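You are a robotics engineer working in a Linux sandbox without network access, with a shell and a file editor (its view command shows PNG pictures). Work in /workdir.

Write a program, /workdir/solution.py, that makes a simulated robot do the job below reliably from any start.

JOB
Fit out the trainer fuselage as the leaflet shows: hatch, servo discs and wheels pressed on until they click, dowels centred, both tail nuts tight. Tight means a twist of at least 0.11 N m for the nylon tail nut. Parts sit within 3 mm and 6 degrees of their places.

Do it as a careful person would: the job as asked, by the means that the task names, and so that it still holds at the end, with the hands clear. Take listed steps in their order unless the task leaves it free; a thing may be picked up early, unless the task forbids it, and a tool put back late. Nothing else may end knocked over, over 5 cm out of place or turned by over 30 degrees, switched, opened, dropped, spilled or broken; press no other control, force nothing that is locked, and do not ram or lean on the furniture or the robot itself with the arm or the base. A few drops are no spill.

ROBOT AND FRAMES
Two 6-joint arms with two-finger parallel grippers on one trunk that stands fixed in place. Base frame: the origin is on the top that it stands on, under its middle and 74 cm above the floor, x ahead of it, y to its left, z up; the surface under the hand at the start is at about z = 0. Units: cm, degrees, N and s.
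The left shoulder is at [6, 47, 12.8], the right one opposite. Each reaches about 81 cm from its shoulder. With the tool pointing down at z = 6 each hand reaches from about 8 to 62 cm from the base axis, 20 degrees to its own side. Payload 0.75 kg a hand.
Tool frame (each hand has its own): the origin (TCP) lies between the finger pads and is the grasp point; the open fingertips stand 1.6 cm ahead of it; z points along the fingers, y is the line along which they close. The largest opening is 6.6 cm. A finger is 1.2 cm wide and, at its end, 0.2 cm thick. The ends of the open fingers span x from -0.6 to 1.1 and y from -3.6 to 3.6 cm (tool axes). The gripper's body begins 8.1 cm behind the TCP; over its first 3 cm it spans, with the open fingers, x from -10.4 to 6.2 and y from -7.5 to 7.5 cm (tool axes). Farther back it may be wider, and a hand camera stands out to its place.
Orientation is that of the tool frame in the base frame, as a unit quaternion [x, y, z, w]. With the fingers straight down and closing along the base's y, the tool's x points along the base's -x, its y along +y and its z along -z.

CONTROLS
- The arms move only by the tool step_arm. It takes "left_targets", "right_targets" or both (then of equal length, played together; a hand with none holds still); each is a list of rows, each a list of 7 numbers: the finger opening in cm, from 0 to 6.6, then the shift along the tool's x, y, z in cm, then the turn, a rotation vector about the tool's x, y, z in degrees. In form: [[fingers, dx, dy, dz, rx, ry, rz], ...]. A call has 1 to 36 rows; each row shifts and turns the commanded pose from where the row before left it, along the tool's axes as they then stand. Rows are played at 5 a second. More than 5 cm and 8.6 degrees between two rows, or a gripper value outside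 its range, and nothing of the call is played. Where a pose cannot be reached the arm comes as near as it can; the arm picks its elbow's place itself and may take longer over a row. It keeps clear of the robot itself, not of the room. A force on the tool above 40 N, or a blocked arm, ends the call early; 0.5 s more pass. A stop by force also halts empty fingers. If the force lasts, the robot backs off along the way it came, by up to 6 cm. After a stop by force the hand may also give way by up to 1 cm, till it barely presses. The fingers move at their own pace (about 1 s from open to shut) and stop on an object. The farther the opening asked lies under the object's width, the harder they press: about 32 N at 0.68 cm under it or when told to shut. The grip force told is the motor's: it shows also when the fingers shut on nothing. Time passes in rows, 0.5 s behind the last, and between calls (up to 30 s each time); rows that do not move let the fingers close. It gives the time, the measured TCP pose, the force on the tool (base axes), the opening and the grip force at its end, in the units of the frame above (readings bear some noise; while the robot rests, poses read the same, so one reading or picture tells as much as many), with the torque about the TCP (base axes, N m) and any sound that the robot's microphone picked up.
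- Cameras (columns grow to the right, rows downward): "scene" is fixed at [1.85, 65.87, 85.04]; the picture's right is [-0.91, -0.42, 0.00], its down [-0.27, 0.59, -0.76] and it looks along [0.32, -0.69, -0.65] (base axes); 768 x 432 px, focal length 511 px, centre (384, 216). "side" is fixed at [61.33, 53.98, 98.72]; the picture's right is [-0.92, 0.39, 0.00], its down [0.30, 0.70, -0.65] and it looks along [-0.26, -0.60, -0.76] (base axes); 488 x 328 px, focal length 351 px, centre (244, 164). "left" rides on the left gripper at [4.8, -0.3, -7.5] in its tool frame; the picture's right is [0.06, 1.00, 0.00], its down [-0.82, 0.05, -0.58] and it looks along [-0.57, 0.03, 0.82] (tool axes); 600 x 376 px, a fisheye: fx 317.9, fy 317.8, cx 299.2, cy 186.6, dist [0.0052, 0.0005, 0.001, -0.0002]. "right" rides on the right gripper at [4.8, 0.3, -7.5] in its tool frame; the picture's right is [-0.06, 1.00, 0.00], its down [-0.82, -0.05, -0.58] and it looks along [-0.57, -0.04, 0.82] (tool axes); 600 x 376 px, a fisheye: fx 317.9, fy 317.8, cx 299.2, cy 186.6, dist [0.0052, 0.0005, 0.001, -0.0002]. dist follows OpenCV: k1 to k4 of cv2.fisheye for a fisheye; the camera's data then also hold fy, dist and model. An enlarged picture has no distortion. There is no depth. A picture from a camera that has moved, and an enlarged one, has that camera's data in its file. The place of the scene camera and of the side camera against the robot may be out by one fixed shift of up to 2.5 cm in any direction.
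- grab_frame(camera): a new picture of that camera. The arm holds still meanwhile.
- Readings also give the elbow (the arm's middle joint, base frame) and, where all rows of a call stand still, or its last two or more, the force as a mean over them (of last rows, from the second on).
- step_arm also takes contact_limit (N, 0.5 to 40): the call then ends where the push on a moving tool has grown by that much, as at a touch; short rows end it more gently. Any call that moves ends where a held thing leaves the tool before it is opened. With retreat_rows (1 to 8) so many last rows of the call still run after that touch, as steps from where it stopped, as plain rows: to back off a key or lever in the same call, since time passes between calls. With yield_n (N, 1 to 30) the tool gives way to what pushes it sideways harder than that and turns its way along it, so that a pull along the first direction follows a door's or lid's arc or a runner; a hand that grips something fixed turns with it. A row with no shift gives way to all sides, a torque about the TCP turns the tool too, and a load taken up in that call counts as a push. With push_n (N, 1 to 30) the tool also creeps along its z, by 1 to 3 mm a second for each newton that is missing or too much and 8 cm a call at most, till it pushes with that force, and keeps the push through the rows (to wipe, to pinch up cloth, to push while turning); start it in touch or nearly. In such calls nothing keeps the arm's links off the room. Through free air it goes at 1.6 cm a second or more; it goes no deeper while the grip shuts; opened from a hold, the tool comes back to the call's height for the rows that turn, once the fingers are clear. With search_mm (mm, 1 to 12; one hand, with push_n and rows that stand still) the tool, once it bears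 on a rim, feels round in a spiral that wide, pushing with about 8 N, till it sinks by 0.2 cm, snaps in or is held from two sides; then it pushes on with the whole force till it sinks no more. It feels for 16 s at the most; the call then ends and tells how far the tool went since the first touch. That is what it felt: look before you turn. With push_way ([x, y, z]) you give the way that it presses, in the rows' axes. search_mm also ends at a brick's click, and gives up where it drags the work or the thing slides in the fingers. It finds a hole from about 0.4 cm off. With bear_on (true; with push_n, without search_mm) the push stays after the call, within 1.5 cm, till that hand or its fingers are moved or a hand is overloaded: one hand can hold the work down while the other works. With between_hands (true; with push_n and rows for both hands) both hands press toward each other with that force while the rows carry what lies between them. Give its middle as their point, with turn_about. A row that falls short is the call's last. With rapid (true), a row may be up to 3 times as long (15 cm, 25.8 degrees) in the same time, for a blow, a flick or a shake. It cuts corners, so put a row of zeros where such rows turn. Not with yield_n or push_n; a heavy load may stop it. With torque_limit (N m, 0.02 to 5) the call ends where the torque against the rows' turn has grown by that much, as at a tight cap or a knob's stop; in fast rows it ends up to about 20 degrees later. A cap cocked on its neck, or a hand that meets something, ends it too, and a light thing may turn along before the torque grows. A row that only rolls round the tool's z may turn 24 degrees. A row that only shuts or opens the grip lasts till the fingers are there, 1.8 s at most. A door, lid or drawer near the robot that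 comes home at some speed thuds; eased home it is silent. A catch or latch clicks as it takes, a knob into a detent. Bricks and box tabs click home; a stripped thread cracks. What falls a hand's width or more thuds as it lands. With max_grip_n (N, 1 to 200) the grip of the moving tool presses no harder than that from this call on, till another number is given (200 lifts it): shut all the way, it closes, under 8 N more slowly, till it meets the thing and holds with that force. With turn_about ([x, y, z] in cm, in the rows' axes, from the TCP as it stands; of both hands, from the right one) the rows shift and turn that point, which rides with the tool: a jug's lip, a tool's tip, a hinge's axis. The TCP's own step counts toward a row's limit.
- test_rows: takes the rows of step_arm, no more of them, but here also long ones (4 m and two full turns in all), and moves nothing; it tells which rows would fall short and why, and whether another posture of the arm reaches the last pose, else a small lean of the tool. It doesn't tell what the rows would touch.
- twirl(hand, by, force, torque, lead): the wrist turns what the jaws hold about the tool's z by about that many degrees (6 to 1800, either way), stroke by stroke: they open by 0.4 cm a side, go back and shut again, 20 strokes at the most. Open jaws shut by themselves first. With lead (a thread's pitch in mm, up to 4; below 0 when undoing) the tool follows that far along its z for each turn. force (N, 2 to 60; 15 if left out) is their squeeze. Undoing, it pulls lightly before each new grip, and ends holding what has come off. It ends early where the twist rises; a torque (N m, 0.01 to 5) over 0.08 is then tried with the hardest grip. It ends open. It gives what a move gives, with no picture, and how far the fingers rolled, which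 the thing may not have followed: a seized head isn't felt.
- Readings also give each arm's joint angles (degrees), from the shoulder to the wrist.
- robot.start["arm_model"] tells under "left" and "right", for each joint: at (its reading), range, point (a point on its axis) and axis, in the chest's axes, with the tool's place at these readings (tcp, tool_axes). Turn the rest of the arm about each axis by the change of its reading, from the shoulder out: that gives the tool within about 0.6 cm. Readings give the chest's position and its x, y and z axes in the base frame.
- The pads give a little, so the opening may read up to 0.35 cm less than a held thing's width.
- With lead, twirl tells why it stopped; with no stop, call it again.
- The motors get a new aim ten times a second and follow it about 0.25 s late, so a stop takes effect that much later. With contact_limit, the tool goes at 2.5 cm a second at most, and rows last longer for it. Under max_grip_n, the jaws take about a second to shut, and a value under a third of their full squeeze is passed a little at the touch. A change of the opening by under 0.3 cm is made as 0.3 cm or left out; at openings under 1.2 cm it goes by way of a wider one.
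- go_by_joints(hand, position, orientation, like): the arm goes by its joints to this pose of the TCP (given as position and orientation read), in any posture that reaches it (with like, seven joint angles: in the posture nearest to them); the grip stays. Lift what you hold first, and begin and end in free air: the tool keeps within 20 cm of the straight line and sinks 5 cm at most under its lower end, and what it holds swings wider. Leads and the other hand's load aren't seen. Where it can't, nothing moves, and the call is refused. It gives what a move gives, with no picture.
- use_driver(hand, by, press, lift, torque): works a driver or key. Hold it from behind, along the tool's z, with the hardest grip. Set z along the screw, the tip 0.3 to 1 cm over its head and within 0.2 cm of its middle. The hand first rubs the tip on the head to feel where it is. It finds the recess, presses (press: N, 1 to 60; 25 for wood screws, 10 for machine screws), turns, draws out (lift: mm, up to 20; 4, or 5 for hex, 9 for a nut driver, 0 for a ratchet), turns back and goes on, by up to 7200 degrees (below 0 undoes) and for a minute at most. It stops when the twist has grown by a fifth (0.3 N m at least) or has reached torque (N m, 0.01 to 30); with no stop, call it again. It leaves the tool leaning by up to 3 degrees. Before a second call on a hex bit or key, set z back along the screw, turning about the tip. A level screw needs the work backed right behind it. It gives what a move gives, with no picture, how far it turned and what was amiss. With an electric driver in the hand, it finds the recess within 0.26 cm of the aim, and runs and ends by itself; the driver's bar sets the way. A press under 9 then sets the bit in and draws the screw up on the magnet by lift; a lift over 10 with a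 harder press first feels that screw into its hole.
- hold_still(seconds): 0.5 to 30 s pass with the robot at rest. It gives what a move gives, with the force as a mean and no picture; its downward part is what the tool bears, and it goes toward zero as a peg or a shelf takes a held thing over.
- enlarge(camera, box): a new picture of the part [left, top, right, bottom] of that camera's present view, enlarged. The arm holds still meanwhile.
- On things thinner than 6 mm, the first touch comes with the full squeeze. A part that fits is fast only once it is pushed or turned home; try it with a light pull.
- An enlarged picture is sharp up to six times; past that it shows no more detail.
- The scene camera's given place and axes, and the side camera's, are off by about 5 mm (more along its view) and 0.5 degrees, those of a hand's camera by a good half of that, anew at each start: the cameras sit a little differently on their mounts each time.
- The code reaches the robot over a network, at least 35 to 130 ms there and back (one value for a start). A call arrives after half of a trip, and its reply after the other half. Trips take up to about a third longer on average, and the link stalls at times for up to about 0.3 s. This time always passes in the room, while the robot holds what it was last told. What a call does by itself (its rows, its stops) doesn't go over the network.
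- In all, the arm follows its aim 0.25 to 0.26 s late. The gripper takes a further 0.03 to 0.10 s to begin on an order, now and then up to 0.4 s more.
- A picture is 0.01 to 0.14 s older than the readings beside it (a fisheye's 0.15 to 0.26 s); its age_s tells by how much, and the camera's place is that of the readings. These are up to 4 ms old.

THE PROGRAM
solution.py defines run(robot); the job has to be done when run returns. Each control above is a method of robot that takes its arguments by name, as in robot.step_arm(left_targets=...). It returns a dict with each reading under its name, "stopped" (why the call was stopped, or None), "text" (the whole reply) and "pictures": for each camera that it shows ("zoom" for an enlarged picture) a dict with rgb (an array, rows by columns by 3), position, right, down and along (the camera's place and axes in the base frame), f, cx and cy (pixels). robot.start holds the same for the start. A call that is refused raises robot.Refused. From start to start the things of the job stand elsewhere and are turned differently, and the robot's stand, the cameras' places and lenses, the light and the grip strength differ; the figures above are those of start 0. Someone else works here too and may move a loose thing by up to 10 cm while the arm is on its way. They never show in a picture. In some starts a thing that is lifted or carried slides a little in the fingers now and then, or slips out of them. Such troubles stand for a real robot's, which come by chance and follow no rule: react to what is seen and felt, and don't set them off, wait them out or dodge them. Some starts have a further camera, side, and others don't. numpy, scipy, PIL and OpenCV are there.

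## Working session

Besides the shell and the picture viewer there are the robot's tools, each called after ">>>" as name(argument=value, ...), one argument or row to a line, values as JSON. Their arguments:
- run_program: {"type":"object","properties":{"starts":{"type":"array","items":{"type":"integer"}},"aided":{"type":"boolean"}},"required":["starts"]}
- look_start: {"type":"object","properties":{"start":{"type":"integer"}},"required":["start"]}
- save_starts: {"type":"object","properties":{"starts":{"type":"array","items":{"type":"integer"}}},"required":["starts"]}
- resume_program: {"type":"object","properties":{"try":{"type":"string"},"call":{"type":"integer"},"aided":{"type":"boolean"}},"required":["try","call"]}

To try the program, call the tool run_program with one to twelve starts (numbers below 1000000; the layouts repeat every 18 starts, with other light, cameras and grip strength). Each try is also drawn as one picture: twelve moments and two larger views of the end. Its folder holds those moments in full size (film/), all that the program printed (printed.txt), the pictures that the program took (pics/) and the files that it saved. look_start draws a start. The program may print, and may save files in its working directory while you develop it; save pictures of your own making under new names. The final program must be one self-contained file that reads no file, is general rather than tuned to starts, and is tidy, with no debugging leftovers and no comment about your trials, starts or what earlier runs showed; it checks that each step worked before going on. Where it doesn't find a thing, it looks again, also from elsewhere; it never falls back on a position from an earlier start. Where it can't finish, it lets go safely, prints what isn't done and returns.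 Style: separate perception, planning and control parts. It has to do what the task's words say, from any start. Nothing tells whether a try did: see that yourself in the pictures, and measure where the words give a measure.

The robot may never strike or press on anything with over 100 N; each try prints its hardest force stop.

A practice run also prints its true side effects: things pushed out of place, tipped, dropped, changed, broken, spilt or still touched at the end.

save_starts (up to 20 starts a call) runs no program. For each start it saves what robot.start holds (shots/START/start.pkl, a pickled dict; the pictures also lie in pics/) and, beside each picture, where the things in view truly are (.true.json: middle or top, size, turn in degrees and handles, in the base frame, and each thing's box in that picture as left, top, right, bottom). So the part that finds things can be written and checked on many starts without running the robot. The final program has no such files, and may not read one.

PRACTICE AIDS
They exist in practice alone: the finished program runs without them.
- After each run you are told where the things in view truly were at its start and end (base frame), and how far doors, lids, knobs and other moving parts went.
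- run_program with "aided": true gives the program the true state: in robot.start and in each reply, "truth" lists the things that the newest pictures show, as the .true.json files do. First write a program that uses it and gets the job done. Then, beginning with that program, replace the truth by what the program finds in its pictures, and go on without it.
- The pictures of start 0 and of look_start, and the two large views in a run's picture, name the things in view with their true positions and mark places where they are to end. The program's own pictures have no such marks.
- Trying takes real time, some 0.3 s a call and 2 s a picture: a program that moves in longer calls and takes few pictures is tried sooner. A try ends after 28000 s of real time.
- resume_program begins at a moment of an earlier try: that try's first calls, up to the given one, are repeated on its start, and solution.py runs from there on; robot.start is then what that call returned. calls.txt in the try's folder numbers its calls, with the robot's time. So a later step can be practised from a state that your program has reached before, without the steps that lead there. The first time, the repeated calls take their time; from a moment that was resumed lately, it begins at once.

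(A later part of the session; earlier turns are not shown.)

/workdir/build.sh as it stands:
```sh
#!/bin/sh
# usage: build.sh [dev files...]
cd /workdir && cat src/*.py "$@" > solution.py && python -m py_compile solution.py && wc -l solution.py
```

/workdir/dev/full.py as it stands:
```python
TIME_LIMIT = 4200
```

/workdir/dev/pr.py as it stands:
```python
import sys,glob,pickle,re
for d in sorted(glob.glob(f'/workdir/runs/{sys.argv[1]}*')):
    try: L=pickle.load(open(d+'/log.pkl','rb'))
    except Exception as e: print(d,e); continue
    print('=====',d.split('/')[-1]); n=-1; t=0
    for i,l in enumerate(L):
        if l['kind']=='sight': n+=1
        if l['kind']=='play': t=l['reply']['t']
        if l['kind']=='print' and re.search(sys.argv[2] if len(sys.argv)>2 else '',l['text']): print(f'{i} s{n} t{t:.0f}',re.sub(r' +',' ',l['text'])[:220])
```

>>> run_program(
  starts=[34,38,32,33],
)

```text
start 34: the program ran to its end; ended at 223 s after 131 calls; force stops 0; side effects: none; picture: runs/037_start34/film.png
truly, at the start (base frame, cm): fuel tank middle [30.4, 32.7, 1.9], turned -99.0 degrees; receiver pack middle [16.0, -9.1, 1.4], turned -81.0 degrees; radio receiver middle [27.9, -11.2, 0.9], turned -88.0 degrees; tray servo middle [21.6, -15.5, 2.1], turned -91.0 degrees; tray servo middle [13.1, -18.1, 2.1], turned -72.0 degrees; tray servo middle [17.8, -25.4, 2.1], turned -86.0 degrees; wing dowel middle [21.5, 3.3, 1.9], turned -120.0 degrees; wing dowel middle [19.9, 0.6, 1.9], turned -120.0 degrees; tailplane middle [46.0, -47.1, 2.1], turned -79.0 degrees; tail fin middle [47.7, 30.5, 5.6], turned -69.0 degrees; tank hatch middle [23.6, 16.2, 1.1], turned -86.0 degrees; servo disc middle [28.7, -6.9, 0.5], turned -90.0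 degrees; servo disc middle [23.4, -19.8, 0.5], turned -102.0 degrees; servo disc middle [26.9, -27.4, 0.5], turned -103.0 degrees; nylon tail nut middle [28.5, -37.2, 0.6], turned -69.0 degrees; nylon tail nut middle [23.1, -37.3, 0.6], turned -125.0 degrees
truly, at the end (base frame, cm): fuel tank middle [30.4, 32.7, 1.9], turned -99.0 degrees; receiver pack middle [16.0, -9.1, 1.4], turned -81.0 degrees; radio receiver middle [27.9, -11.2, 0.9], turned -88.0 degrees; tray servo middle [21.6, -15.5, 2.1], turned -91.0 degrees; tray servo middle [13.1, -18.1, 2.1], turned -72.0 degrees; tray servo middle [17.8, -25.4, 2.1], turned -86.0 degrees; wing dowel middle [39.1, 4.1, 12.0], turned -90.0 degrees; wing dowel middle [39.0, -20.1, 12.0], turned 90.0 degrees; tailplane middle [46.0, -47.1, 2.1], turned -79.0 degrees; tail fin middle [47.7, 30.5, 5.6], turned -69.0 degrees; tank hatch middle [23.6, 16.2, 1.1], turned -86.0 degrees; servo disc middle [28.7, -6.9, 0.5], turned -90.0 degrees; servo disc middle [23.4, -19.8, 0.5], turned -102.0 degrees; servo disc middle [26.9, -27.4, 0.5], turned -103.0 degrees; nylon tail nut middle [28.5, -37.2, 0.6], turned -69.0 degrees; nylon tail nut middle [23.1, -37.3, 0.6], turned -125.0 degrees
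front dowel NOT SEATED
front dowel done at 159.8 94.9
rear dowel done at 166.1 217.6
real 402 cpu 52

start 38: the program ran to its end; ended at 225 s after 127 calls; force stops 0; side effects: none; picture: runs/037_start38/film.png
truly, at the start (base frame, cm): fuel tank middle [33.4, 33.2, 1.9], turned -94.0 degrees; receiver pack middle [21.8, -8.0, 1.4], turned -72.0 degrees; radio receiver middle [29.2, -11.6, 0.9], turned -88.0 degrees; tray servo middle [21.1, -15.1, 2.1], turned -91.0 degrees; tray servo middle [26.7, -32.4, 2.1], turned -85.0 degrees; tray servo middle [21.8, -19.6, 2.1], turned -68.0 degrees; wing dowel middle [24.8, 5.2, 1.9], turned -111.0 degrees; wing dowel middle [23.6, 2.2, 1.9], turned -111.0 degrees; tailplane middle [33.6, -52.2, 2.1], turned -93.0 degrees; tail fin middle [49.5, 24.4, 5.6], turned -80.0 degrees; tank hatch middle [19.3, 16.2, 1.1], turned -106.0 degrees; servo disc middle [30.0, -16.5, 0.5], turned -72.0 degrees; servo disc middle [29.3, -20.9, 0.5], turned -91.0 degrees; servo disc middle [33.7, -31.0, 0.5], turned -97.0 degrees; nylon tail nut middle [15.6, -21.7, 0.6], turned -109.0 degrees; nylon tail nut middle [12.3, -26.0, 0.6], turned -55.0 degrees
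truly, at the end (base frame, cm): fuel tank middle [33.4, 33.2, 1.9], turned -94.0 degrees; receiver pack middle [21.8, -8.0, 1.4], turned -72.0 degrees; radio receiver middle [29.2, -11.6, 0.9], turned -88.0 degrees; tray servo middle [21.1, -15.1, 2.1], turned -91.0 degrees; tray servo middle [26.7, -32.4, 2.1], turned -85.0 degrees; tray servo middle [21.8, -19.6, 2.1], turned -68.0 degrees; wing dowel middle [39.1, 4.1, 12.0], turned -90.0 degrees; wing dowel middle [39.0, -20.1, 12.0], turned -90.0 degrees; tailplane middle [33.6, -52.2, 2.1], turned -93.0 degrees; tail fin middle [49.5, 24.4, 5.6], turned -80.0 degrees; tank hatch middle [19.3, 16.2, 1.1], turned -106.0 degrees; servo disc middle [30.0, -16.5, 0.5], turned -72.0 degrees; servo disc middle [29.3, -20.9, 0.5], turned -91.0 degrees; servo disc middle [33.7, -31.0, 0.5], turned -97.0 degrees; nylon tail nut middle [15.6, -21.7, 0.6], turned -109.0 degrees; nylon tail nut middle [12.3, -26.0, 0.6], turned -55.0 degrees
front dowel NOT SEATED
front dowel done at 167.3 98.8
rear dowel done at 173.7 219.7
real 384 cpu 56

start 32: the program ran to its end; ended at 228 s after 135 calls; force stops 0; side effects: none; picture: runs/037_start32/film.png
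truly, at the start (base frame, cm): fuel tank middle [36.5, 34.2, 1.9], turned -117.0 degrees; receiver pack middle [23.9, -8.7, 1.4], turned -74.0 degrees; radio receiver middle [32.0, -7.2, 0.9], turned -115.0 degrees; tray servo middle [22.9, -17.7, 2.1], turned -87.0 degrees; tray servo middle [33.1, -32.2, 2.1], turned -101.0 degrees; tray servo middle [23.2, -24.7, 2.1], turned -50.0 degrees; wing dowel middle [31.7, 3.0, 1.9], turned -77.0 degrees; wing dowel middle [32.4, -0.2, 1.9], turned -77.0 degrees; tailplane middle [45.2, -51.7, 2.1], turned -105.0 degrees; tail fin middle [55.9, 25.9, 5.6], turned -83.0 degrees; tank hatch middle [14.0, 7.6, 1.1], turned -97.0 degrees; servo disc middle [32.9, -15.0, 0.5], turned -74.0 degrees; servo disc middle [32.3, -22.0, 0.5], turned -74.0 degrees; servo disc middle [34.1, -27.4, 0.5], turned -91.0 degrees; nylon tail nut middle [32.7, -41.9, 0.6], turned -62.0 degrees; nylon tail nut middle [18.4, -33.0, 0.6], turned -62.0 degrees
truly, at the end (base frame, cm): fuel tank middle [36.5, 34.2, 1.9], turned -117.0 degrees; receiver pack middle [23.9, -8.7, 1.4], turned -74.0 degrees; radio receiver middle [32.0, -7.2, 0.9], turned -115.0 degrees; tray servo middle [22.9, -17.7, 2.1], turned -87.0 degrees; tray servo middle [33.1, -32.2, 2.1], turned -101.0 degrees; tray servo middle [23.2, -24.7, 2.1], turned -50.0 degrees; wing dowel middle [44.0, 4.1, 12.0], turned -90.0 degrees; wing dowel middle [44.2, -20.1, 12.0], turned -90.0 degrees; tailplane middle [45.2, -51.7, 2.1], turned -105.0 degrees; tail fin middle [55.9, 25.9, 5.6], turned -83.0 degrees; tank hatch middle [14.0, 7.6, 1.1], turned -97.0 degrees; servo disc middle [32.9, -15.0, 0.5], turned -74.0 degrees; servo disc middle [32.3, -22.0, 0.5], turned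 -74.0 degrees; servo disc middle [34.1, -27.4, 0.5], turned -91.0 degrees; nylon tail nut middle [32.7, -41.9, 0.6], turned -62.0 degrees; nylon tail nut middle [18.4, -33.0, 0.6], turned -62.0 degrees
front dowel NOT SEATED
front dowel done at 161.5 94.6
rear dowel done at 167.1 222.3
real 395 cpu 52

start 33: the program ran to its end; ended at 190 s after 118 calls; force stops 0; side effects: none; picture: runs/037_start33/film.png
truly, at the start (base frame, cm): fuel tank middle [30.1, 28.6, 1.9], turned -99.0 degrees; receiver pack middle [21.4, -13.8, 1.4], turned -76.0 degrees; radio receiver middle [32.5, -11.8, 0.9], turned -65.0 degrees; tray servo middle [22.1, -18.9, 2.1], turned -85.0 degrees; tray servo middle [19.4, -24.8, 2.1], turned -81.0 degrees; tray servo middle [35.4, -38.1, 2.1], turned -113.0 degrees; wing dowel middle [30.5, 2.4, 1.9], turned -111.0 degrees; wing dowel middle [29.4, -0.5, 1.9], turned -111.0 degrees; tailplane middle [46.6, -52.1, 2.1], turned -60.0 degrees; tail fin middle [61.0, 23.8, 5.6], turned -84.0 degrees; tank hatch middle [24.9, 14.0, 1.1], turned -83.0 degrees; servo disc middle [31.8, -20.8, 0.5], turned -103.0 degrees; servo disc middle [32.6, -27.1, 0.5], turned -97.0 degrees; servo disc middle [25.7, -32.2, 0.5], turned -86.0 degrees; nylon tail nut middle [28.6, -36.6, 0.6], turned -80.0 degrees; nylon tail nut middle [25.4, -42.0, 0.6], turned -93.0 degrees
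truly, at the end (base frame, cm): fuel tank middle [30.1, 28.6, 1.9], turned -99.0 degrees; receiver pack middle [21.4, -13.8, 1.4], turned -76.0 degrees; radio receiver middle [32.5, -11.8, 0.9], turned -65.0 degrees; tray servo middle [22.1, -18.9, 2.1], turned -85.0 degrees; tray servo middle [19.4, -24.8, 2.1], turned -81.0 degrees; tray servo middle [35.4, -38.1, 2.1], turned -113.0 degrees; wing dowel middle [44.0, -25.1, 12.0], turned -90.0 degrees; wing dowel middle [44.1, -0.9, 12.0], turned -90.0 degrees; tailplane middle [46.6, -52.1, 2.1], turned -60.0 degrees; tail fin middle [61.0, 23.8, 5.6], turned -84.0 degrees; tank hatch middle [24.9, 14.0, 1.1], turned -83.0 degrees; servo disc middle [31.8, -20.8, 0.5], turned -103.0 degrees; servo disc middle [32.6, -27.1, 0.5], turned -97.0 degrees; servo disc middle [25.7, -32.2, 0.5], turned -86.0 degrees; nylon tail nut middle [28.6, -36.6, 0.6], turned -80.0 degrees; nylon tail nut middle [25.4, -42.0, 0.6], turned -93.0 degrees
front dowel done at 40.1 133.5
rear dowel done at 40.1 185.5
real 353 cpu 52
```

```bash
cd /workdir && python dev/pr.py 037 'thread|short|grip miss|TROUBLE|FAILED|try' | cut -c1-150
```

```text
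===== 037_start32
61 s11 t107 dowel grip miss [-0.04 -0.03 -0.06] width -0.15 tilt 19.81 left 32.5
85 s14 t111 front dowel try 0 miss [-0.16 0.12 -0.04]
100 s16 t127 thread 3.32 3.32 off [-0.01 -0.01 0.12]
110 s17 t136 front dowel short 0.14
124 s18 t143 front dowel seen 0.66 short, aside -0.48 0.03 angle 0.48
134 s19 t146 front dowel seen 0.76 short, aside -0.4 0.03 angle 0.54
146 s19 t152 dowel grip miss [ 0.05 -0.04 -0.03] width -0.13 tilt 19.61 left 33.4
158 s20 t152 front dowel short 0.08
169 s21 t162 front dowel seen 0.74 short, aside -0.04 0.04 angle 0.44
195 s22 t180 dowel grip miss [-0.1 -0.1 -0.13] width -0.15 tilt 19.82 right 32.8
239 s27 t186 rear dowel try 0 miss [ 0.11 0.17 -0.09]
251 s29 t206 thread 3.25 3.15 off [-0.04 -0.06 0.19]
267 s30 t212 rear dowel short 0.06
278 s31 t222 rear dowel seen 0.73 short, aside -0.14 0.08 angle 0.19
===== 037_start33
64 s11 t97 dowel grip miss [-0.03 -0.02 0.01] width -0.14 tilt 19.44 right 28.0
98 s15 t101 front dowel try 0 miss [ 0.02 -0.18 0.1 ]
110 s17 t117 thread 3.21 3.2 off [-0.09 -0.05 0.13]
126 s18 t124 front dowel short 0.04
137 s19 t134 front dowel seen 0.7 short, aside -0.08 0.04 angle 0.51
158 s20 t143 dowel grip miss [-0.13 0.01 -0.25] width -0.14 tilt 19.4 right 28.2
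202 s25 t152 rear dowel try 0 miss [ 0.01 -0.12 0.01]
214 s27 t172 thread 3.24 3.16 off [ 0.01 -0.03 0.12]
224 s28 t178 rear dowel short 0.14
235 s29 t186 rear dowel seen 0.78 short, aside -0.03 0.09 angle 0.44
===== 037_start34
61 s11 t106 dowel grip miss [ 0.05 0.03 -0.13] width -0.14 tilt 19.81 left 28.8
84 s14 t111 front dowel try 0 miss [-0.02 -0.18 0.06]
96 s16 t123 thread 3.37 3.37 off [ 0.01 -0.01 0.01]
102 s17 t126 thread 2.2 2.3 off [-0.07 0.02 0.16]
112 s18 t133 front dowel short 0.1
126 s19 t141 front dowel seen 0.71 short, aside -0.52 0.1 angle 0.6
136 s20 t145 front dowel seen 0.81 short, aside -0.42 0.02 angle 0.54
148 s20 t150 dowel grip miss [ 0. 0. -0.14] width -0.17 tilt 19.31 left 29.4
160 s21 t150 front dowel short 0.1
171 s22 t160 front dowel seen 0.77 short, aside -0.05 0.07 angle 0.44
193 s23 t177 dowel grip miss [-0.05 0.09 -0.16] width -0.14 tilt 9.63 right 29.0
226 s27 t186 rear dowel try 0 miss [ 0.05 -0.16 0.05]
238 s29 t203 thread 3.36 3.29 off [-0.04 -0.08 0.26]
254 s30 t209 rear dowel short 0.07
265 s31 t218 rear dowel seen 0.77 short, aside 0.0 0.1 angle 0.5
===== 037_start38
61 s11 t110 dowel grip miss [ 0.16 0.04 -0.1 ] width -0.15 tilt 19.43 left 28.2
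105 s16 t115 front dowel try 0 miss [-0.16 0.19 -0.06]
119 s18 t138 thread 3.39 3.38 off [-0.03 -0.04 0.08]
127 s19 t144 front dowel short 0.15
141 s20 t150 front dowel seen 0.63 short, aside -0.6 0.04 angle 0.36
151 s21 t154 front dowel seen 0.77 short, aside -0.58 0.02 angle 0.41
163 s21 t160 dowel grip miss [-0.07 -0.09 0.06] width -0.13 tilt 19.85 left 27.5
171 s22 t160 front dowel short 0.03
182 s23 t167 front dowel seen 0.7 short, aside -0.11 0.06 angle 0.3
204 s24 t187 dowel grip miss [-0.04 -0.07 0.01] width -0.14 tilt 9.46 right 27.8
228 s27 t194 rear dowel try 0 miss [ 0.1 0.01 -0.07]
240 s29 t207 thread 3.17 3.07 off [ 0.05 -0.07 0.23]
248 s30 t214 rear dowel short 0.1
259 s31 t220 rear dowel seen 0.81 short, aside -0.0 0.07 angle 0.51
```

```bash
cd /workdir && ./build.sh dev/trace.py dev/full.py
```

```text
2588 solution.py
```

>>> run_program(
  starts=[42,43,44,45,46,47,48,49,50,51,52,53],
)

```text
start 42: the program ran to its end; ended at 1507 s after 786 calls; force stops 0; side effects: none; picture: runs/038_start42/film.png
truly, at the start (base frame, cm): fuel tank middle [32.0, 37.6, 1.9], turned -78.0 degrees; receiver pack middle [17.4, -8.9, 1.4], turned -101.0 degrees; radio receiver middle [27.6, -7.3, 0.9], turned -89.0 degrees; tray servo middle [17.9, -14.4, 2.1], turned -104.0 degrees; tray servo middle [21.2, -22.6, 2.1], turned -60.0 degrees; tray servo middle [32.6, -36.6, 2.1], turned -114.0 degrees; wing dowel middle [24.4, 3.7, 1.9], turned -111.0 degrees; wing dowel middle [23.3, 0.7, 1.9], turned -111.0 degrees; tailplane middle [33.8, -53.5, 2.1], turned -96.0 degrees; tail fin middle [53.6, 25.9, 5.6], turned -53.0 degrees; tank hatch middle [20.4, 15.3, 1.1], turned -107.0 degrees; servo disc middle [27.0, -14.3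, 0.5], turned -83.0 degrees; servo disc middle [28.9, -22.4, 0.5], turned -95.0 degrees; servo disc middle [28.3, -27.5, 0.5], turned -74.0 degrees; nylon tail nut middle [21.8, -32.2, 0.6], turned -119.0 degrees; nylon tail nut middle [25.7, -42.2, 0.6], turned -99.0 degrees
truly, at the end (base frame, cm): fuel tank middle [39.1, 11.4, 10.1], turned -90.0 degrees; receiver pack middle [39.0, 1.5, 11.0], turned -90.0 degrees; radio receiver middle [39.0, -3.5, 11.5], turned -90.0 degrees; tray servo middle [39.0, -8.0, 10.9], turned -90.0 degrees; tray servo middle [39.0, -12.4, 10.9], turned -90.0 degrees; tray servo middle [39.0, -16.8, 10.9], turned -91.0 degrees; wing dowel middle [38.9, 4.1, 12.0], turned -90.0 degrees; wing dowel middle [39.0, -20.1, 12.0], turned -90.0 degrees; tailplane middle [39.0, -37.6, 13.6], turned -90.0 degrees; tail fin middle [38.9, -38.0, 19.5], turned -90.0 degrees; tank hatch middle [39.0, 11.3, 13.7], turned -90.0 degrees; servo disc middle [38.0, -12.4, 13.1], turned -83.0 degrees; servo disc middle [38.0, -16.8, 13.1], turned -80.0 degrees; servo disc middle [38.0, -7.9, 13.1], turned -44.0 degrees; nylon tail nut middle [42.3, -37.8, 14.8], turned 92.0 degrees; nylon tail nut middle [35.7, -37.8, 14.8], turned 112.0 degrees
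dragged to [-69.8    4.75   1.87] -7.74 due [-70.39   5.06   1.86] -13.98
dragged to [-69.73   3.94   1.87] -19.05 due [-68.96   4.49   1.86] -15.25
left tail nut strokes done, seen 0.87 [ 0.07 -0.03  0.08]
right tail nut strokes done, seen 0.92 [-0.   -0.04 -0.24]
Done: all parts are fitted and both tail nuts are tight.
real 2791 cpu 168

start 43: the program ran to its end; ended at 1395 s after 737 calls; force stops 0; side effects: none; picture: runs/038_start43/film.png
truly, at the start (base frame, cm): fuel tank middle [32.1, 28.3, 1.9], turned -109.0 degrees; receiver pack middle [20.7, -13.3, 1.4], turned -118.0 degrees; radio receiver middle [28.6, -15.2, 0.9], turned -88.0 degrees; tray servo middle [18.6, -22.6, 2.1], turned -99.0 degrees; tray servo middle [17.9, -27.0, 2.1], turned -90.0 degrees; tray servo middle [27.6, -39.4, 2.1], turned -87.0 degrees; wing dowel middle [25.6, -2.3, 1.9], turned -99.0 degrees; wing dowel middle [25.1, -5.5, 1.9], turned -99.0 degrees; tailplane middle [41.1, -54.2, 2.1], turned -111.0 degrees; tail fin middle [51.9, 17.9, 5.6], turned -76.0 degrees; tank hatch middle [26.4, 8.6, 1.1], turned -104.0 degrees; servo disc middle [30.4, -22.0, 0.5], turned -95.0 degrees; servo disc middle [24.7, -26.0, 0.5], turned -99.0 degrees; servo disc middle [23.3, -33.7, 0.5], turned -85.0 degrees; nylon tail nut middle [16.2, -32.6, 0.6], turned -115.0 degrees; nylon tail nut middle [22.0, -44.0, 0.6], turned -122.0 degrees
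truly, at the end (base frame, cm): fuel tank middle [39.0, 6.4, 10.1], turned -90.0 degrees; receiver pack middle [39.0, -3.5, 11.0], turned -90.0 degrees; radio receiver middle [39.0, -8.4, 11.5], turned -90.0 degrees; tray servo middle [39.0, -12.9, 10.9], turned -90.0 degrees; tray servo middle [39.0, -17.4, 10.9], turned -90.0 degrees; tray servo middle [39.1, -21.7, 10.9], turned -90.0 degrees; wing dowel middle [38.9, -0.9, 12.0], turned -90.0 degrees; wing dowel middle [39.1, -25.1, 12.0], turned -90.0 degrees; tailplane middle [39.0, -42.6, 13.6], turned -90.0 degrees; tail fin middle [38.9, -43.0, 19.5], turned -90.0 degrees; tank hatch middle [39.0, 6.3, 13.7], turned -90.0 degrees; servo disc middle [38.1, -21.7, 13.1], turned -95.0 degrees; servo disc middle [38.0, -12.9, 13.1], turned -83.0 degrees; servo disc middle [38.0, -17.4, 13.1], turned 33.0 degrees; nylon tail nut middle [42.3, -42.8, 14.8], turned -167.0 degrees; nylon tail nut middle [35.7, -42.8, 14.8], turned 160.0 degrees
hatch TROUBLE it is not where it was at [-3.85 12.66  1.06] from [-3.85 12.66  1.06]
hatch NOT SEATED
left tail nut strokes done, seen 0.86 [ 0.13 -0.02  0.09]
right tail nut strokes done, seen 0.91 [ 0.01 -0.   -0.3 ]
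Done: all parts are fitted and both tail nuts are tight.
real 2618 cpu 140

start 44: the program ran to its end; ended at 1488 s after 741 calls; force stops 0; side effects: none; picture: runs/038_start44/film.png
truly, at the start (base frame, cm): fuel tank middle [31.2, 38.2, 1.9], turned -79.0 degrees; receiver pack middle [16.7, -8.1, 1.4], turned -97.0 degrees; radio receiver middle [25.3, -10.5, 0.9], turned -75.0 degrees; tray servo middle [20.1, -16.6, 2.1], turned -115.0 degrees; tray servo middle [16.5, -22.5, 2.1], turned -87.0 degrees; tray servo middle [27.4, -36.6, 2.1], turned -67.0 degrees; wing dowel middle [24.1, 2.6, 1.9], turned -82.0 degrees; wing dowel middle [24.5, -0.6, 1.9], turned -82.0 degrees; tailplane middle [30.9, -51.8, 2.1], turned -96.0 degrees; tail fin middle [43.4, 37.6, 5.6], turned -93.0 degrees; tank hatch middle [27.9, 15.3, 1.1], turned -104.0 degrees; servo disc middle [27.7, -17.2, 0.5], turned -97.0 degrees; servo disc middle [25.3, -22.2, 0.5], turned -60.0 degrees; servo disc middle [26.9, -27.8, 0.5], turned -99.0 degrees; nylon tail nut middle [29.7, -41.5, 0.6], turned -60.0 degrees; nylon tail nut middle [7.4, -26.2, 0.6], turned -83.0 degrees
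truly, at the end (base frame, cm): fuel tank middle [38.9, 11.3, 10.1], turned -90.0 degrees; receiver pack middle [39.0, 1.5, 11.0], turned -90.0 degrees; radio receiver middle [39.0, -3.5, 11.5], turned -90.0 degrees; tray servo middle [39.0, -8.0, 10.9], turned -90.0 degrees; tray servo middle [39.0, -12.4, 10.9], turned -90.0 degrees; tray servo middle [39.0, -16.8, 10.9], turned -90.0 degrees; wing dowel middle [39.0, -20.1, 12.0], turned -90.0 degrees; wing dowel middle [39.0, 4.1, 12.0], turned -90.0 degrees; tailplane middle [39.0, -37.6, 13.6], turned -90.0 degrees; tail fin middle [38.9, -38.0, 19.5], turned -89.0 degrees; tank hatch middle [39.0, 11.3, 13.7], turned -90.0 degrees; servo disc middle [38.0, -12.4, 13.1], turned -66.0 degrees; servo disc middle [38.0, -16.8, 13.1], turned -31.0 degrees; servo disc middle [38.0, -8.0, 13.1], turned -55.0 degrees; nylon tail nut middle [42.3, -37.8, 14.8], turned -65.0 degrees; nylon tail nut middle [35.7, -37.8, 14.8], turned 56.0 degrees
dragged to [-69.98   7.56   1.89] -19.57 due [-68.66   7.95   1.86] -13.76
left tail nut strokes done, seen 0.86 [ 0.1  -0.05  0.09]
right tail nut strokes done, seen 0.91 [ 0.05  0.03 -0.24]
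Done: all parts are fitted and both tail nuts are tight.
real 3102 cpu 154

start 45: the program ran to its end; ended at 1406 s after 743 calls; force stops 0; side effects: none; picture: runs/038_start45/film.png
truly, at the start (base frame, cm): fuel tank middle [33.4, 32.6, 1.9], turned -105.0 degrees; receiver pack middle [23.1, -16.3, 1.4], turned -91.0 degrees; radio receiver middle [33.6, -11.6, 0.9], turned -92.0 degrees; tray servo middle [23.4, -22.0, 2.1], turned -56.0 degrees; tray servo middle [22.9, -27.6, 2.1], turned -76.0 degrees; tray servo middle [35.9, -38.6, 2.1], turned -112.0 degrees; wing dowel middle [30.5, -1.1, 1.9], turned -58.0 degrees; wing dowel middle [32.2, -3.8, 1.9], turned -58.0 degrees; tailplane middle [48.4, -57.5, 2.1], turned -90.0 degrees; tail fin middle [59.8, 30.1, 5.6], turned -111.0 degrees; tank hatch middle [16.4, 3.2, 1.1], turned -73.0 degrees; servo disc middle [31.0, -17.1, 0.5], turned -75.0 degrees; servo disc middle [32.7, -23.3, 0.5], turned -116.0 degrees; servo disc middle [35.3, -28.8, 0.5], turned -85.0 degrees; nylon tail nut middle [16.9, -36.3, 0.6], turned -66.0 degrees; nylon tail nut middle [32.9, -47.7, 0.6], turned -57.0 degrees
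truly, at the end (base frame, cm): fuel tank middle [44.0, 6.2, 10.1], turned -90.0 degrees; receiver pack middle [44.0, -3.5, 11.0], turned -90.0 degrees; radio receiver middle [44.0, -8.5, 11.5], turned -90.0 degrees; tray servo middle [44.0, -17.4, 10.9], turned -90.0 degrees; tray servo middle [44.0, -13.0, 10.9], turned -90.0 degrees; tray servo middle [44.0, -21.8, 10.9], turned -90.0 degrees; wing dowel middle [43.8, -0.9, 12.0], turned -90.0 degrees; wing dowel middle [43.9, -25.1, 12.0], turned -90.0 degrees; tailplane middle [44.0, -42.5, 13.6], turned -90.0 degrees; tail fin middle [43.9, -43.0, 19.5], turned -90.0 degrees; tank hatch middle [44.0, 6.3, 13.7], turned -90.0 degrees; servo disc middle [43.0, -17.4, 13.1], turned 91.0 degrees; servo disc middle [43.0, -13.0, 13.1], turned -116.0 degrees; servo disc middle [43.0, -21.8, 13.1], turned -55.0 degrees; nylon tail nut middle [47.3, -42.8, 14.8], turned -165.0 degrees; nylon tail nut middle [40.7, -42.8, 14.8], turned -156.0 degrees
dragged to [-70.7   -4.97   1.87] -15.63 due [-69.38  -4.41   1.85] -8.12
left tail nut strokes done, seen 0.9 [ 0.06 -0.    0.16]
right tail nut strokes done, seen 0.93 [ 0.09 -0.05 -0.05]
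Done: all parts are fitted and both tail nuts are tight.
real 2599 cpu 147

start 46: the program ran to its end; ended at 1336 s after 711 calls; force stops 0; side effects: none; picture: runs/038_start46/film.png
truly, at the start (base frame, cm): fuel tank middle [32.1, 26.6, 1.9], turned -93.0 degrees; receiver pack middle [25.4, -16.3, 1.4], turned -86.0 degrees; radio receiver middle [34.1, -13.4, 0.9], turned -77.0 degrees; tray servo middle [27.8, -22.0, 2.1], turned -99.0 degrees; tray servo middle [20.5, -23.0, 2.1], turned -57.0 degrees; tray servo middle [26.1, -32.1, 2.1], turned -87.0 degrees; wing dowel middle [28.7, 0.6, 1.9], turned -66.0 degrees; wing dowel middle [30.0, -2.4, 1.9], turned -66.0 degrees; tailplane middle [47.3, -52.2, 2.1], turned -96.0 degrees; tail fin middle [44.0, 24.2, 5.6], turned -115.0 degrees; tank hatch middle [29.4, 12.8, 1.1], turned -99.0 degrees; servo disc middle [35.3, -21.9, 0.5], turned -85.0 degrees; servo disc middle [33.8, -27.6, 0.5], turned -73.0 degrees; servo disc middle [34.2, -38.2, 0.5], turned -104.0 degrees; nylon tail nut middle [24.8, -37.5, 0.6], turned -99.0 degrees; nylon tail nut middle [20.4, -45.7, 0.6], turned -69.0 degrees
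truly, at the end (base frame, cm): fuel tank middle [44.1, 6.4, 10.1], turned -90.0 degrees; receiver pack middle [44.0, -3.5, 11.0], turned -90.0 degrees; radio receiver middle [44.0, -8.4, 11.5], turned -90.0 degrees; tray servo middle [44.0, -13.0, 10.9], turned -90.0 degrees; tray servo middle [44.0, -21.8, 10.9], turned -90.0 degrees; tray servo middle [44.0, -17.4, 10.9], turned -90.0 degrees; wing dowel middle [44.0, -0.9, 12.0], turned -90.0 degrees; wing dowel middle [44.1, -25.1, 12.0], turned -90.0 degrees; tailplane middle [44.1, -42.5, 13.6], turned -90.0 degrees; tail fin middle [43.9, -43.0, 19.5], turned -90.0 degrees; tank hatch middle [44.0, 6.3, 13.7], turned -90.0 degrees; servo disc middle [43.0, -21.8, 13.1], turned -85.0 degrees; servo disc middle [43.0, -13.0, 13.1], turned -45.0 degrees; servo disc middle [43.0, -17.4, 13.1], turned -90.0 degrees; nylon tail nut middle [40.7, -42.8, 14.8], turned -4.0 degrees; nylon tail nut middle [47.3, -42.8, 14.8], turned -32.0 degrees
left tail nut strokes done, seen 0.86 [ 0.08 -0.02  0.14]
right tail nut strokes done, seen 0.9 [ 0.04 -0.   -0.29]
Done: all parts are fitted and both tail nuts are tight.
real 2478 cpu 137

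start 47: the program ran to its end; ended at 1403 s after 727 calls; force stops 0; side effects: none; picture: runs/038_start47/film.png
truly, at the start (base frame, cm): fuel tank middle [39.0, 22.7, 1.9], turned -89.0 degrees; receiver pack middle [21.3, -16.3, 1.4], turned -87.0 degrees; radio receiver middle [33.4, -10.7, 0.9], turned -75.0 degrees; tray servo middle [21.2, -22.2, 2.1], turned -92.0 degrees; tray servo middle [20.8, -28.2, 2.1], turned -94.0 degrees; tray servo middle [21.6, -34.1, 2.1], turned -72.0 degrees; wing dowel middle [27.7, -2.6, 1.9], turned -83.0 degrees; wing dowel middle [28.1, -5.8, 1.9], turned -83.0 degrees; tailplane middle [41.2, -48.6, 2.1], turned -114.0 degrees; tail fin middle [54.2, 22.3, 5.6], turned -88.0 degrees; tank hatch middle [19.1, 12.0, 1.1], turned -77.0 degrees; servo disc middle [29.0, -17.5, 0.5], turned -111.0 degrees; servo disc middle [28.3, -25.9, 0.5], turned -104.0 degrees; servo disc middle [27.5, -31.7, 0.5], turned -104.0 degrees; nylon tail nut middle [35.2, -30.9, 0.6], turned -113.0 degrees; nylon tail nut middle [19.3, -41.2, 0.6], turned -58.0 degrees
truly, at the end (base frame, cm): fuel tank middle [43.9, 6.4, 10.1], turned -90.0 degrees; receiver pack middle [44.0, -3.5, 11.0], turned -90.0 degrees; radio receiver middle [44.0, -8.5, 11.5], turned -90.0 degrees; tray servo middle [44.0, -13.0, 10.9], turned -90.0 degrees; tray servo middle [44.0, -17.4, 10.9], turned -90.0 degrees; tray servo middle [44.0, -21.8, 10.9], turned -90.0 degrees; wing dowel middle [44.1, -0.9, 12.0], turned -90.0 degrees; wing dowel middle [44.0, -25.1, 12.0], turned -90.0 degrees; tailplane middle [44.0, -42.5, 13.6], turned -90.0 degrees; tail fin middle [43.9, -43.0, 19.5], turned -90.0 degrees; tank hatch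 middle [44.0, 6.3, 13.7], turned -90.0 degrees; servo disc middle [43.0, -21.8, 13.1], turned 55.0 degrees; servo disc middle [43.0, -17.4, 13.1], turned 32.0 degrees; servo disc middle [43.0, -13.0, 13.1], turned -104.0 degrees; nylon tail nut middle [40.7, -42.8, 14.8], turned -145.0 degrees; nylon tail nut middle [47.3, -42.8, 14.8], turned -152.0 degrees
left tail nut strokes done, seen 0.9 [ 0.02 -0.03  0.1 ]
right tail nut strokes done, seen 0.92 [ 0.08 -0.03 -0.02]
Done: all parts are fitted and both tail nuts are tight.
real 2616 cpu 144

start 48: the program ran to its end; ended at 1343 s after 716 calls; force stops 0; side effects: none; picture: runs/038_start48/film.png
truly, at the start (base frame, cm): fuel tank middle [34.3, 29.8, 1.9], turned -101.0 degrees; receiver pack middle [25.4, -14.2, 1.4], turned -89.0 degrees; radio receiver middle [33.0, -16.0, 0.9], turned -74.0 degrees; tray servo middle [24.6, -19.6, 2.1], turned -100.0 degrees; tray servo middle [26.1, -25.7, 2.1], turned -68.0 degrees; tray servo middle [35.2, -40.7, 2.1], turned -55.0 degrees; wing dowel middle [30.1, 2.4, 1.9], turned -77.0 degrees; wing dowel middle [30.8, -0.7, 1.9], turned -77.0 degrees; tailplane middle [45.8, -49.9, 2.1], turned -93.0 degrees; tail fin middle [55.1, 26.9, 5.6], turned -91.0 degrees; tank hatch middle [17.1, 4.7, 1.1], turned -92.0 degrees; servo disc middle [34.5, -22.5, 0.5], turned -88.0 degrees; servo disc middle [33.5, -27.1, 0.5], turned -90.0 degrees; servo disc middle [26.6, -31.9, 0.5], turned -77.0 degrees; nylon tail nut middle [24.0, -38.5, 0.6], turned -99.0 degrees; nylon tail nut middle [21.8, -48.3, 0.6], turned -80.0 degrees
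truly, at the end (base frame, cm): fuel tank middle [44.0, 6.4, 10.1], turned -89.0 degrees; receiver pack middle [44.0, -3.4, 11.0], turned -90.0 degrees; radio receiver middle [44.1, -8.5, 11.5], turned -90.0 degrees; tray servo middle [44.0, -13.0, 10.9], turned -90.0 degrees; tray servo middle [44.0, -17.4, 10.9], turned -90.0 degrees; tray servo middle [44.0, -21.8, 10.9], turned -90.0 degrees; wing dowel middle [44.0, -0.9, 12.0], turned -90.0 degrees; wing dowel middle [44.1, -25.1, 12.0], turned -90.0 degrees; tailplane middle [44.0, -42.7, 13.6], turned -90.0 degrees; tail fin middle [43.9, -43.0, 19.5], turned -89.0 degrees; tank hatch middle [44.0, 6.3, 13.7], turned -90.0 degrees; servo disc middle [43.0, -21.8, 13.1], turned -73.0 degrees; servo disc middle [43.0, -17.4, 13.1], turned -91.0 degrees; servo disc middle [43.0, -13.0, 13.1], turned 74.0 degrees; nylon tail nut middle [40.7, -42.8, 14.8], turned -42.0 degrees; nylon tail nut middle [47.3, -42.8, 14.8], turned -65.0 degrees
tank TROUBLE it is not where it was at [17.26  9.61  1.75] from [17.26  9.61  1.75]
tank NOT SEATED
left tail nut strokes done, seen 0.87 [ 0.09 -0.03  0.11]
right tail nut strokes done, seen 0.91 [ 0.11 -0.06 -0.07]
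Done: all parts are fitted and both tail nuts are tight.
real 2561 cpu 135

start 49: the program ran to its end; ended at 1390 s after 710 calls; force stops 0; side effects: none; picture: runs/038_start49/film.png
truly, at the start (base frame, cm): fuel tank middle [29.0, 31.2, 1.9], turned -95.0 degrees; receiver pack middle [20.7, -8.5, 1.4], turned -95.0 degrees; radio receiver middle [28.3, -7.8, 0.9], turned -73.0 degrees; tray servo middle [22.7, -14.8, 2.1], turned -85.0 degrees; tray servo middle [17.2, -24.2, 2.1], turned -90.0 degrees; tray servo middle [14.2, -17.3, 2.1], turned -93.0 degrees; wing dowel middle [26.7, 5.4, 1.9], turned -110.0 degrees; wing dowel middle [25.6, 2.4, 1.9], turned -110.0 degrees; tailplane middle [41.3, -49.9, 2.1], turned -122.0 degrees; tail fin middle [55.0, 29.5, 5.6], turned -86.0 degrees; tank hatch middle [12.7, 7.7, 1.1], turned -103.0 degrees; servo disc middle [29.9, -16.5, 0.5], turned -80.0 degrees; servo disc middle [26.1, -23.1, 0.5], turned -64.0 degrees; servo disc middle [28.9, -30.7, 0.5], turned -83.0 degrees; nylon tail nut middle [23.8, -36.3, 0.6], turned -73.0 degrees; nylon tail nut middle [15.2, -27.8, 0.6], turned -71.0 degrees
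truly, at the end (base frame, cm): fuel tank middle [39.1, 11.2, 10.1], turned -90.0 degrees; receiver pack middle [39.0, 1.5, 11.0], turned -90.0 degrees; radio receiver middle [39.0, -3.5, 11.5], turned -90.0 degrees; tray servo middle [39.0, -12.4, 10.9], turned -90.0 degrees; tray servo middle [39.0, -16.8, 10.9], turned -90.0 degrees; tray servo middle [39.0, -8.0, 10.9], turned -90.0 degrees; wing dowel middle [39.0, 4.1, 12.0], turned -90.0 degrees; wing dowel middle [38.9, -20.1, 12.0], turned -90.0 degrees; tailplane middle [39.0, -37.6, 13.6], turned -90.0 degrees; tail fin middle [38.9, -38.0, 19.5], turned -90.0 degrees; tank hatch middle [39.0, 11.3, 13.7], turned -90.0 degrees; servo disc middle [38.0, -16.9, 13.1], turned -80.0 degrees; servo disc middle [38.0, -12.4, 13.1], turned -34.0 degrees; servo disc middle [38.0, -8.0, 13.1], turned -67.0 degrees; nylon tail nut middle [35.7, -37.8, 14.8], turned 25.0 degrees; nylon tail nut middle [42.3, -37.8, 14.8], turned -115.0 degrees
dragged to [-68.18  -2.22   1.77] -20.64 due [-68.4   -1.85   1.79] -24.41
left tail nut strokes done, seen 0.85 [ 0.12 -0.05  0.1 ]
right tail nut strokes done, seen 0.92 [ 0.06 -0.02 -0.19]
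Done: all parts are fitted and both tail nuts are tight.
real 2659 cpu 147

start 50: the program ran to its end; ended at 1411 s after 725 calls; force stops 0; side effects: none; picture: runs/038_start50/film.png
truly, at the start (base frame, cm): fuel tank middle [36.5, 34.2, 1.9], turned -117.0 degrees; receiver pack middle [23.9, -8.7, 1.4], turned -74.0 degrees; radio receiver middle [32.0, -7.2, 0.9], turned -115.0 degrees; tray servo middle [22.9, -17.7, 2.1], turned -87.0 degrees; tray servo middle [33.1, -32.2, 2.1], turned -101.0 degrees; tray servo middle [23.2, -24.7, 2.1], turned -50.0 degrees; wing dowel middle [31.7, 3.0, 1.9], turned -77.0 degrees; wing dowel middle [32.4, -0.1, 1.9], turned -77.0 degrees; tailplane middle [45.3, -51.6, 2.1], turned -105.0 degrees; tail fin middle [55.9, 26.0, 5.6], turned -83.0 degrees; tank hatch middle [14.0, 7.6, 1.1], turned -97.0 degrees; servo disc middle [32.9, -15.0, 0.5], turned -74.0 degrees; servo disc middle [32.3, -22.0, 0.5], turned -74.0 degrees; servo disc middle [34.1, -27.3, 0.5], turned -91.0 degrees; nylon tail nut middle [32.7, -41.8, 0.6], turned -62.0 degrees; nylon tail nut middle [18.4, -33.0, 0.6], turned -62.0 degrees
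truly, at the end (base frame, cm): fuel tank middle [44.0, 11.4, 10.1], turned -89.0 degrees; receiver pack middle [44.0, 1.5, 11.0], turned -90.0 degrees; radio receiver middle [44.0, -3.4, 11.5], turned -90.0 degrees; tray servo middle [44.0, -8.0, 10.9], turned -90.0 degrees; tray servo middle [44.0, -12.4, 10.9], turned -90.0 degrees; tray servo middle [44.0, -16.8, 10.9], turned -90.0 degrees; wing dowel middle [44.0, 4.1, 12.0], turned -90.0 degrees; wing dowel middle [44.0, -20.1, 12.0], turned -90.0 degrees; tailplane middle [44.1, -37.5, 13.6], turned -90.0 degrees; tail fin middle [44.0, -38.0, 19.5], turned -89.0 degrees; tank hatch middle [44.0, 11.3, 13.7], turned -90.0 degrees; servo disc middle [43.0, -16.8, 13.1], turned -77.0 degrees; servo disc middle [43.0, -12.4, 13.1], turned -58.0 degrees; servo disc middle [43.0, -8.0, 13.1], turned -62.0 degrees; nylon tail nut middle [47.3, -37.8, 14.8], turned -64.0 degrees; nylon tail nut middle [40.7, -37.8, 14.8], turned 19.0 degrees
left tail nut strokes done, seen 0.88 [ 0.09 -0.02  0.14]
right tail nut strokes done, seen 0.83 [ 0.04 -0.01 -0.2 ]
Done: all parts are fitted and both tail nuts are tight.
real 2535 cpu 154

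start 51: the program ran to its end; ended at 1441 s after 772 calls; force stops 0; side effects: none; picture: runs/038_start51/film.png
truly, at the start (base frame, cm): fuel tank middle [30.1, 28.6, 1.9], turned -99.0 degrees; receiver pack middle [21.4, -13.8, 1.4], turned -76.0 degrees; radio receiver middle [32.5, -11.8, 0.9], turned -65.0 degrees; tray servo middle [22.1, -18.9, 2.1], turned -85.0 degrees; tray servo middle [19.5, -24.8, 2.1], turned -81.0 degrees; tray servo middle [35.4, -38.1, 2.1], turned -113.0 degrees; wing dowel middle [30.5, 2.4, 1.9], turned -111.0 degrees; wing dowel middle [29.4, -0.5, 1.9], turned -111.0 degrees; tailplane middle [46.6, -52.1, 2.1], turned -60.0 degrees; tail fin middle [61.0, 23.9, 5.6], turned -84.0 degrees; tank hatch middle [24.9, 14.0, 1.1], turned -83.0 degrees; servo disc middle [31.8, -20.7, 0.5], turned -103.0 degrees; servo disc middle [32.6, -27.1, 0.5], turned -97.0 degrees; servo disc middle [25.7, -32.2, 0.5], turned -86.0 degrees; nylon tail nut middle [28.6, -36.5, 0.6], turned -80.0 degrees; nylon tail nut middle [25.4, -42.0, 0.6], turned -93.0 degrees
truly, at the end (base frame, cm): fuel tank middle [44.0, 6.3, 10.1], turned -90.0 degrees; receiver pack middle [44.0, -3.4, 11.0], turned -90.0 degrees; radio receiver middle [44.1, -8.4, 11.5], turned -90.0 degrees; tray servo middle [44.1, -13.0, 10.9], turned -90.0 degrees; tray servo middle [44.1, -17.3, 10.9], turned -90.0 degrees; tray servo middle [44.1, -21.8, 10.9], turned -90.0 degrees; wing dowel middle [44.0, -25.1, 12.0], turned -90.0 degrees; wing dowel middle [44.0, -0.9, 12.0], turned -90.0 degrees; tailplane middle [44.0, -42.5, 13.6], turned -90.0 degrees; tail fin middle [43.9, -42.9, 19.5], turned -90.0 degrees; tank hatch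 middle [44.0, 6.3, 13.7], turned -90.0 degrees; servo disc middle [43.1, -13.0, 13.1], turned -102.0 degrees; servo disc middle [43.1, -17.3, 13.1], turned -81.0 degrees; servo disc middle [43.1, -21.8, 13.1], turned 65.0 degrees; nylon tail nut middle [47.3, -42.8, 14.8], turned -157.0 degrees; nylon tail nut middle [40.7, -42.8, 14.8], turned -115.0 degrees
left tail nut strokes done, seen 0.86 [ 0.12 -0.04  0.12]
right tail nut strokes done, seen 0.95 [ 0.03 -0.04 -0.28]
Done: all parts are fitted and both tail nuts are tight.
real 2858 cpu 152

start 52: the program ran to its end; ended at 1406 s after 741 calls; force stops 0; side effects: none; picture: runs/038_start52/film.png
truly, at the start (base frame, cm): fuel tank middle [30.4, 32.7, 1.9], turned -98.0 degrees; receiver pack middle [16.0, -9.1, 1.4], turned -81.0 degrees; radio receiver middle [27.9, -11.2, 0.9], turned -88.0 degrees; tray servo middle [21.6, -15.5, 2.1], turned -91.0 degrees; tray servo middle [13.1, -18.1, 2.1], turned -71.0 degrees; tray servo middle [17.8, -25.4, 2.1], turned -86.0 degrees; wing dowel middle [21.5, 3.3, 1.9], turned -120.0 degrees; wing dowel middle [19.9, 0.6, 1.9], turned -120.0 degrees; tailplane middle [46.0, -47.1, 2.1], turned -79.0 degrees; tail fin middle [47.7, 30.5, 5.6], turned -69.0 degrees; tank hatch middle [23.6, 16.2, 1.1], turned -86.0 degrees; servo disc middle [28.7, -6.9, 0.5], turned -90.0 degrees; servo disc middle [23.4, -19.8, 0.5], turned -102.0 degrees; servo disc middle [26.9, -27.4, 0.5], turned -103.0 degrees; nylon tail nut middle [28.5, -37.2, 0.6], turned -68.0 degrees; nylon tail nut middle [23.1, -37.2, 0.6], turned -125.0 degrees
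truly, at the end (base frame, cm): fuel tank middle [38.9, 11.3, 10.1], turned -90.0 degrees; receiver pack middle [39.0, 1.5, 11.0], turned -90.0 degrees; radio receiver middle [39.0, -3.4, 11.5], turned -90.0 degrees; tray servo middle [39.0, -12.4, 10.9], turned -90.0 degrees; tray servo middle [39.0, -8.0, 10.9], turned -90.0 degrees; tray servo middle [39.0, -16.8, 10.9], turned -90.0 degrees; wing dowel middle [39.0, 4.1, 12.0], turned -90.0 degrees; wing dowel middle [39.0, -20.1, 12.0], turned -90.0 degrees; tailplane middle [39.0, -37.5, 13.6], turned -90.0 degrees; tail fin middle [38.9, -38.0, 19.5], turned -89.0 degrees; tank hatch middle [39.0, 11.3, 13.7], turned -90.0 degrees; servo disc middle [38.0, -16.8, 13.1], turned 76.0 degrees; servo disc middle [38.0, -12.4, 13.1], turned 65.0 degrees; servo disc middle [38.0, -8.0, 13.1], turned -88.0 degrees; nylon tail nut middle [35.7, -37.8, 14.8], turned -126.0 degrees; nylon tail nut middle [42.3, -37.8, 14.8], turned 159.0 degrees
left tail nut strokes done, seen 0.87 [ 0.1  -0.06  0.07]
right tail nut strokes done, seen 0.95 [-0.01 -0.04 -0.27]
Done: all parts are fitted and both tail nuts are tight.
real 2750 cpu 157

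start 53: the program ran to its end; ended at 14 s after 6 calls; force stops 0; side effects: none; picture: runs/038_start53/film.png
truly, at the start (base frame, cm): fuel tank middle [35.6, 25.6, 1.9], turned -85.0 degrees; receiver pack middle [24.8, -15.0, 1.4], turned -83.0 degrees; radio receiver middle [33.8, -9.1, 0.9], turned -91.0 degrees; tray servo middle [23.5, -21.4, 2.1], turned -90.0 degrees; tray servo middle [26.2, -26.1, 2.1], turned -67.0 degrees; tray servo middle [15.4, -23.9, 2.1], turned -75.0 degrees; wing dowel middle [26.5, -0.7, 1.9], turned -96.0 degrees; wing dowel middle [26.1, -3.8, 1.9], turned -96.0 degrees; tailplane middle [46.4, -51.3, 2.1], turned -111.0 degrees; tail fin middle [57.8, 21.6, 5.6], turned -69.0 degrees; tank hatch middle [22.6, 12.3, 1.1], turned -89.0 degrees; servo disc middle [34.8, -19.8, 0.5], turned -92.0 degrees; servo disc middle [34.2, -25.3, 0.5], turned -114.0 degrees; servo disc middle [24.3, -31.1, 0.5], turned -106.0 degrees; nylon tail nut middle [30.2, -46.5, 0.6], turned -70.0 degrees; nylon tail nut middle [24.6, -37.9, 0.6], turned -91.0 degrees
truly, at the end (base frame, cm): fuel tank middle [35.6, 25.6, 1.9], turned -85.0 degrees; receiver pack middle [24.8, -15.0, 1.4], turned -83.0 degrees; radio receiver middle [33.8, -9.1, 0.9], turned -91.0 degrees; tray servo middle [23.5, -21.4, 2.1], turned -90.0 degrees; tray servo middle [26.2, -26.1, 2.1], turned -67.0 degrees; tray servo middle [15.4, -23.9, 2.1], turned -75.0 degrees; wing dowel middle [26.5, -0.7, 1.9], turned -96.0 degrees; wing dowel middle [26.1, -3.8, 1.9], turned -96.0 degrees; tailplane middle [46.4, -51.3, 2.1], turned -111.0 degrees; tail fin middle [57.8, 21.6, 5.6], turned -69.0 degrees; tank hatch middle [22.6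, 12.3, 1.1], turned -89.0 degrees; servo disc middle [34.8, -19.8, 0.5], turned -92.0 degrees; servo disc middle [34.2, -25.3, 0.5], turned -114.0 degrees; servo disc middle [24.3, -31.1, 0.5], turned -106.0 degrees; nylon tail nut middle [30.2, -46.5, 0.6], turned -70.0 degrees; nylon tail nut middle [24.6, -37.9, 0.6], turned -91.0 degrees
AX_OPENING)
    ~~~~~~~~~^^^^^^^^^^^^^^^^^^^^^^^^^^^^^^^^^^^^^
  File "solution.py", line 2161, in move
    self.go(hand, joints, opening)
    ~~~~~~~^^^^^^^^^^^^^^^^^^^^^^^
  File "solution.py", line 2149, in go
    hand.travel(self.planner.route(hand.side, hand.joints, joints, balls, hand.load))
                ~~~~~~~~~~~~~~~~~~^^^^^^^^^^^^^^^^^^^^^^^^^^^^^^^^^^^^^^^^^^^^^^^^^^
  File "solution.py", line 1651, in route
    if afresh and free(start, goal, margin):
                  ~~~~^^^^^^^^^^^^^^^^^^^^^
  File "solution.py", line 1633, in free
    count = int(arm.sweep(first, last) / 1.2) + 2
            ~~~^^^^^^^^^^^^^^^^^^^^^^^^^^^^^^
ValueError: cannot convert float NaN to integer

real 25 cpu 5
```

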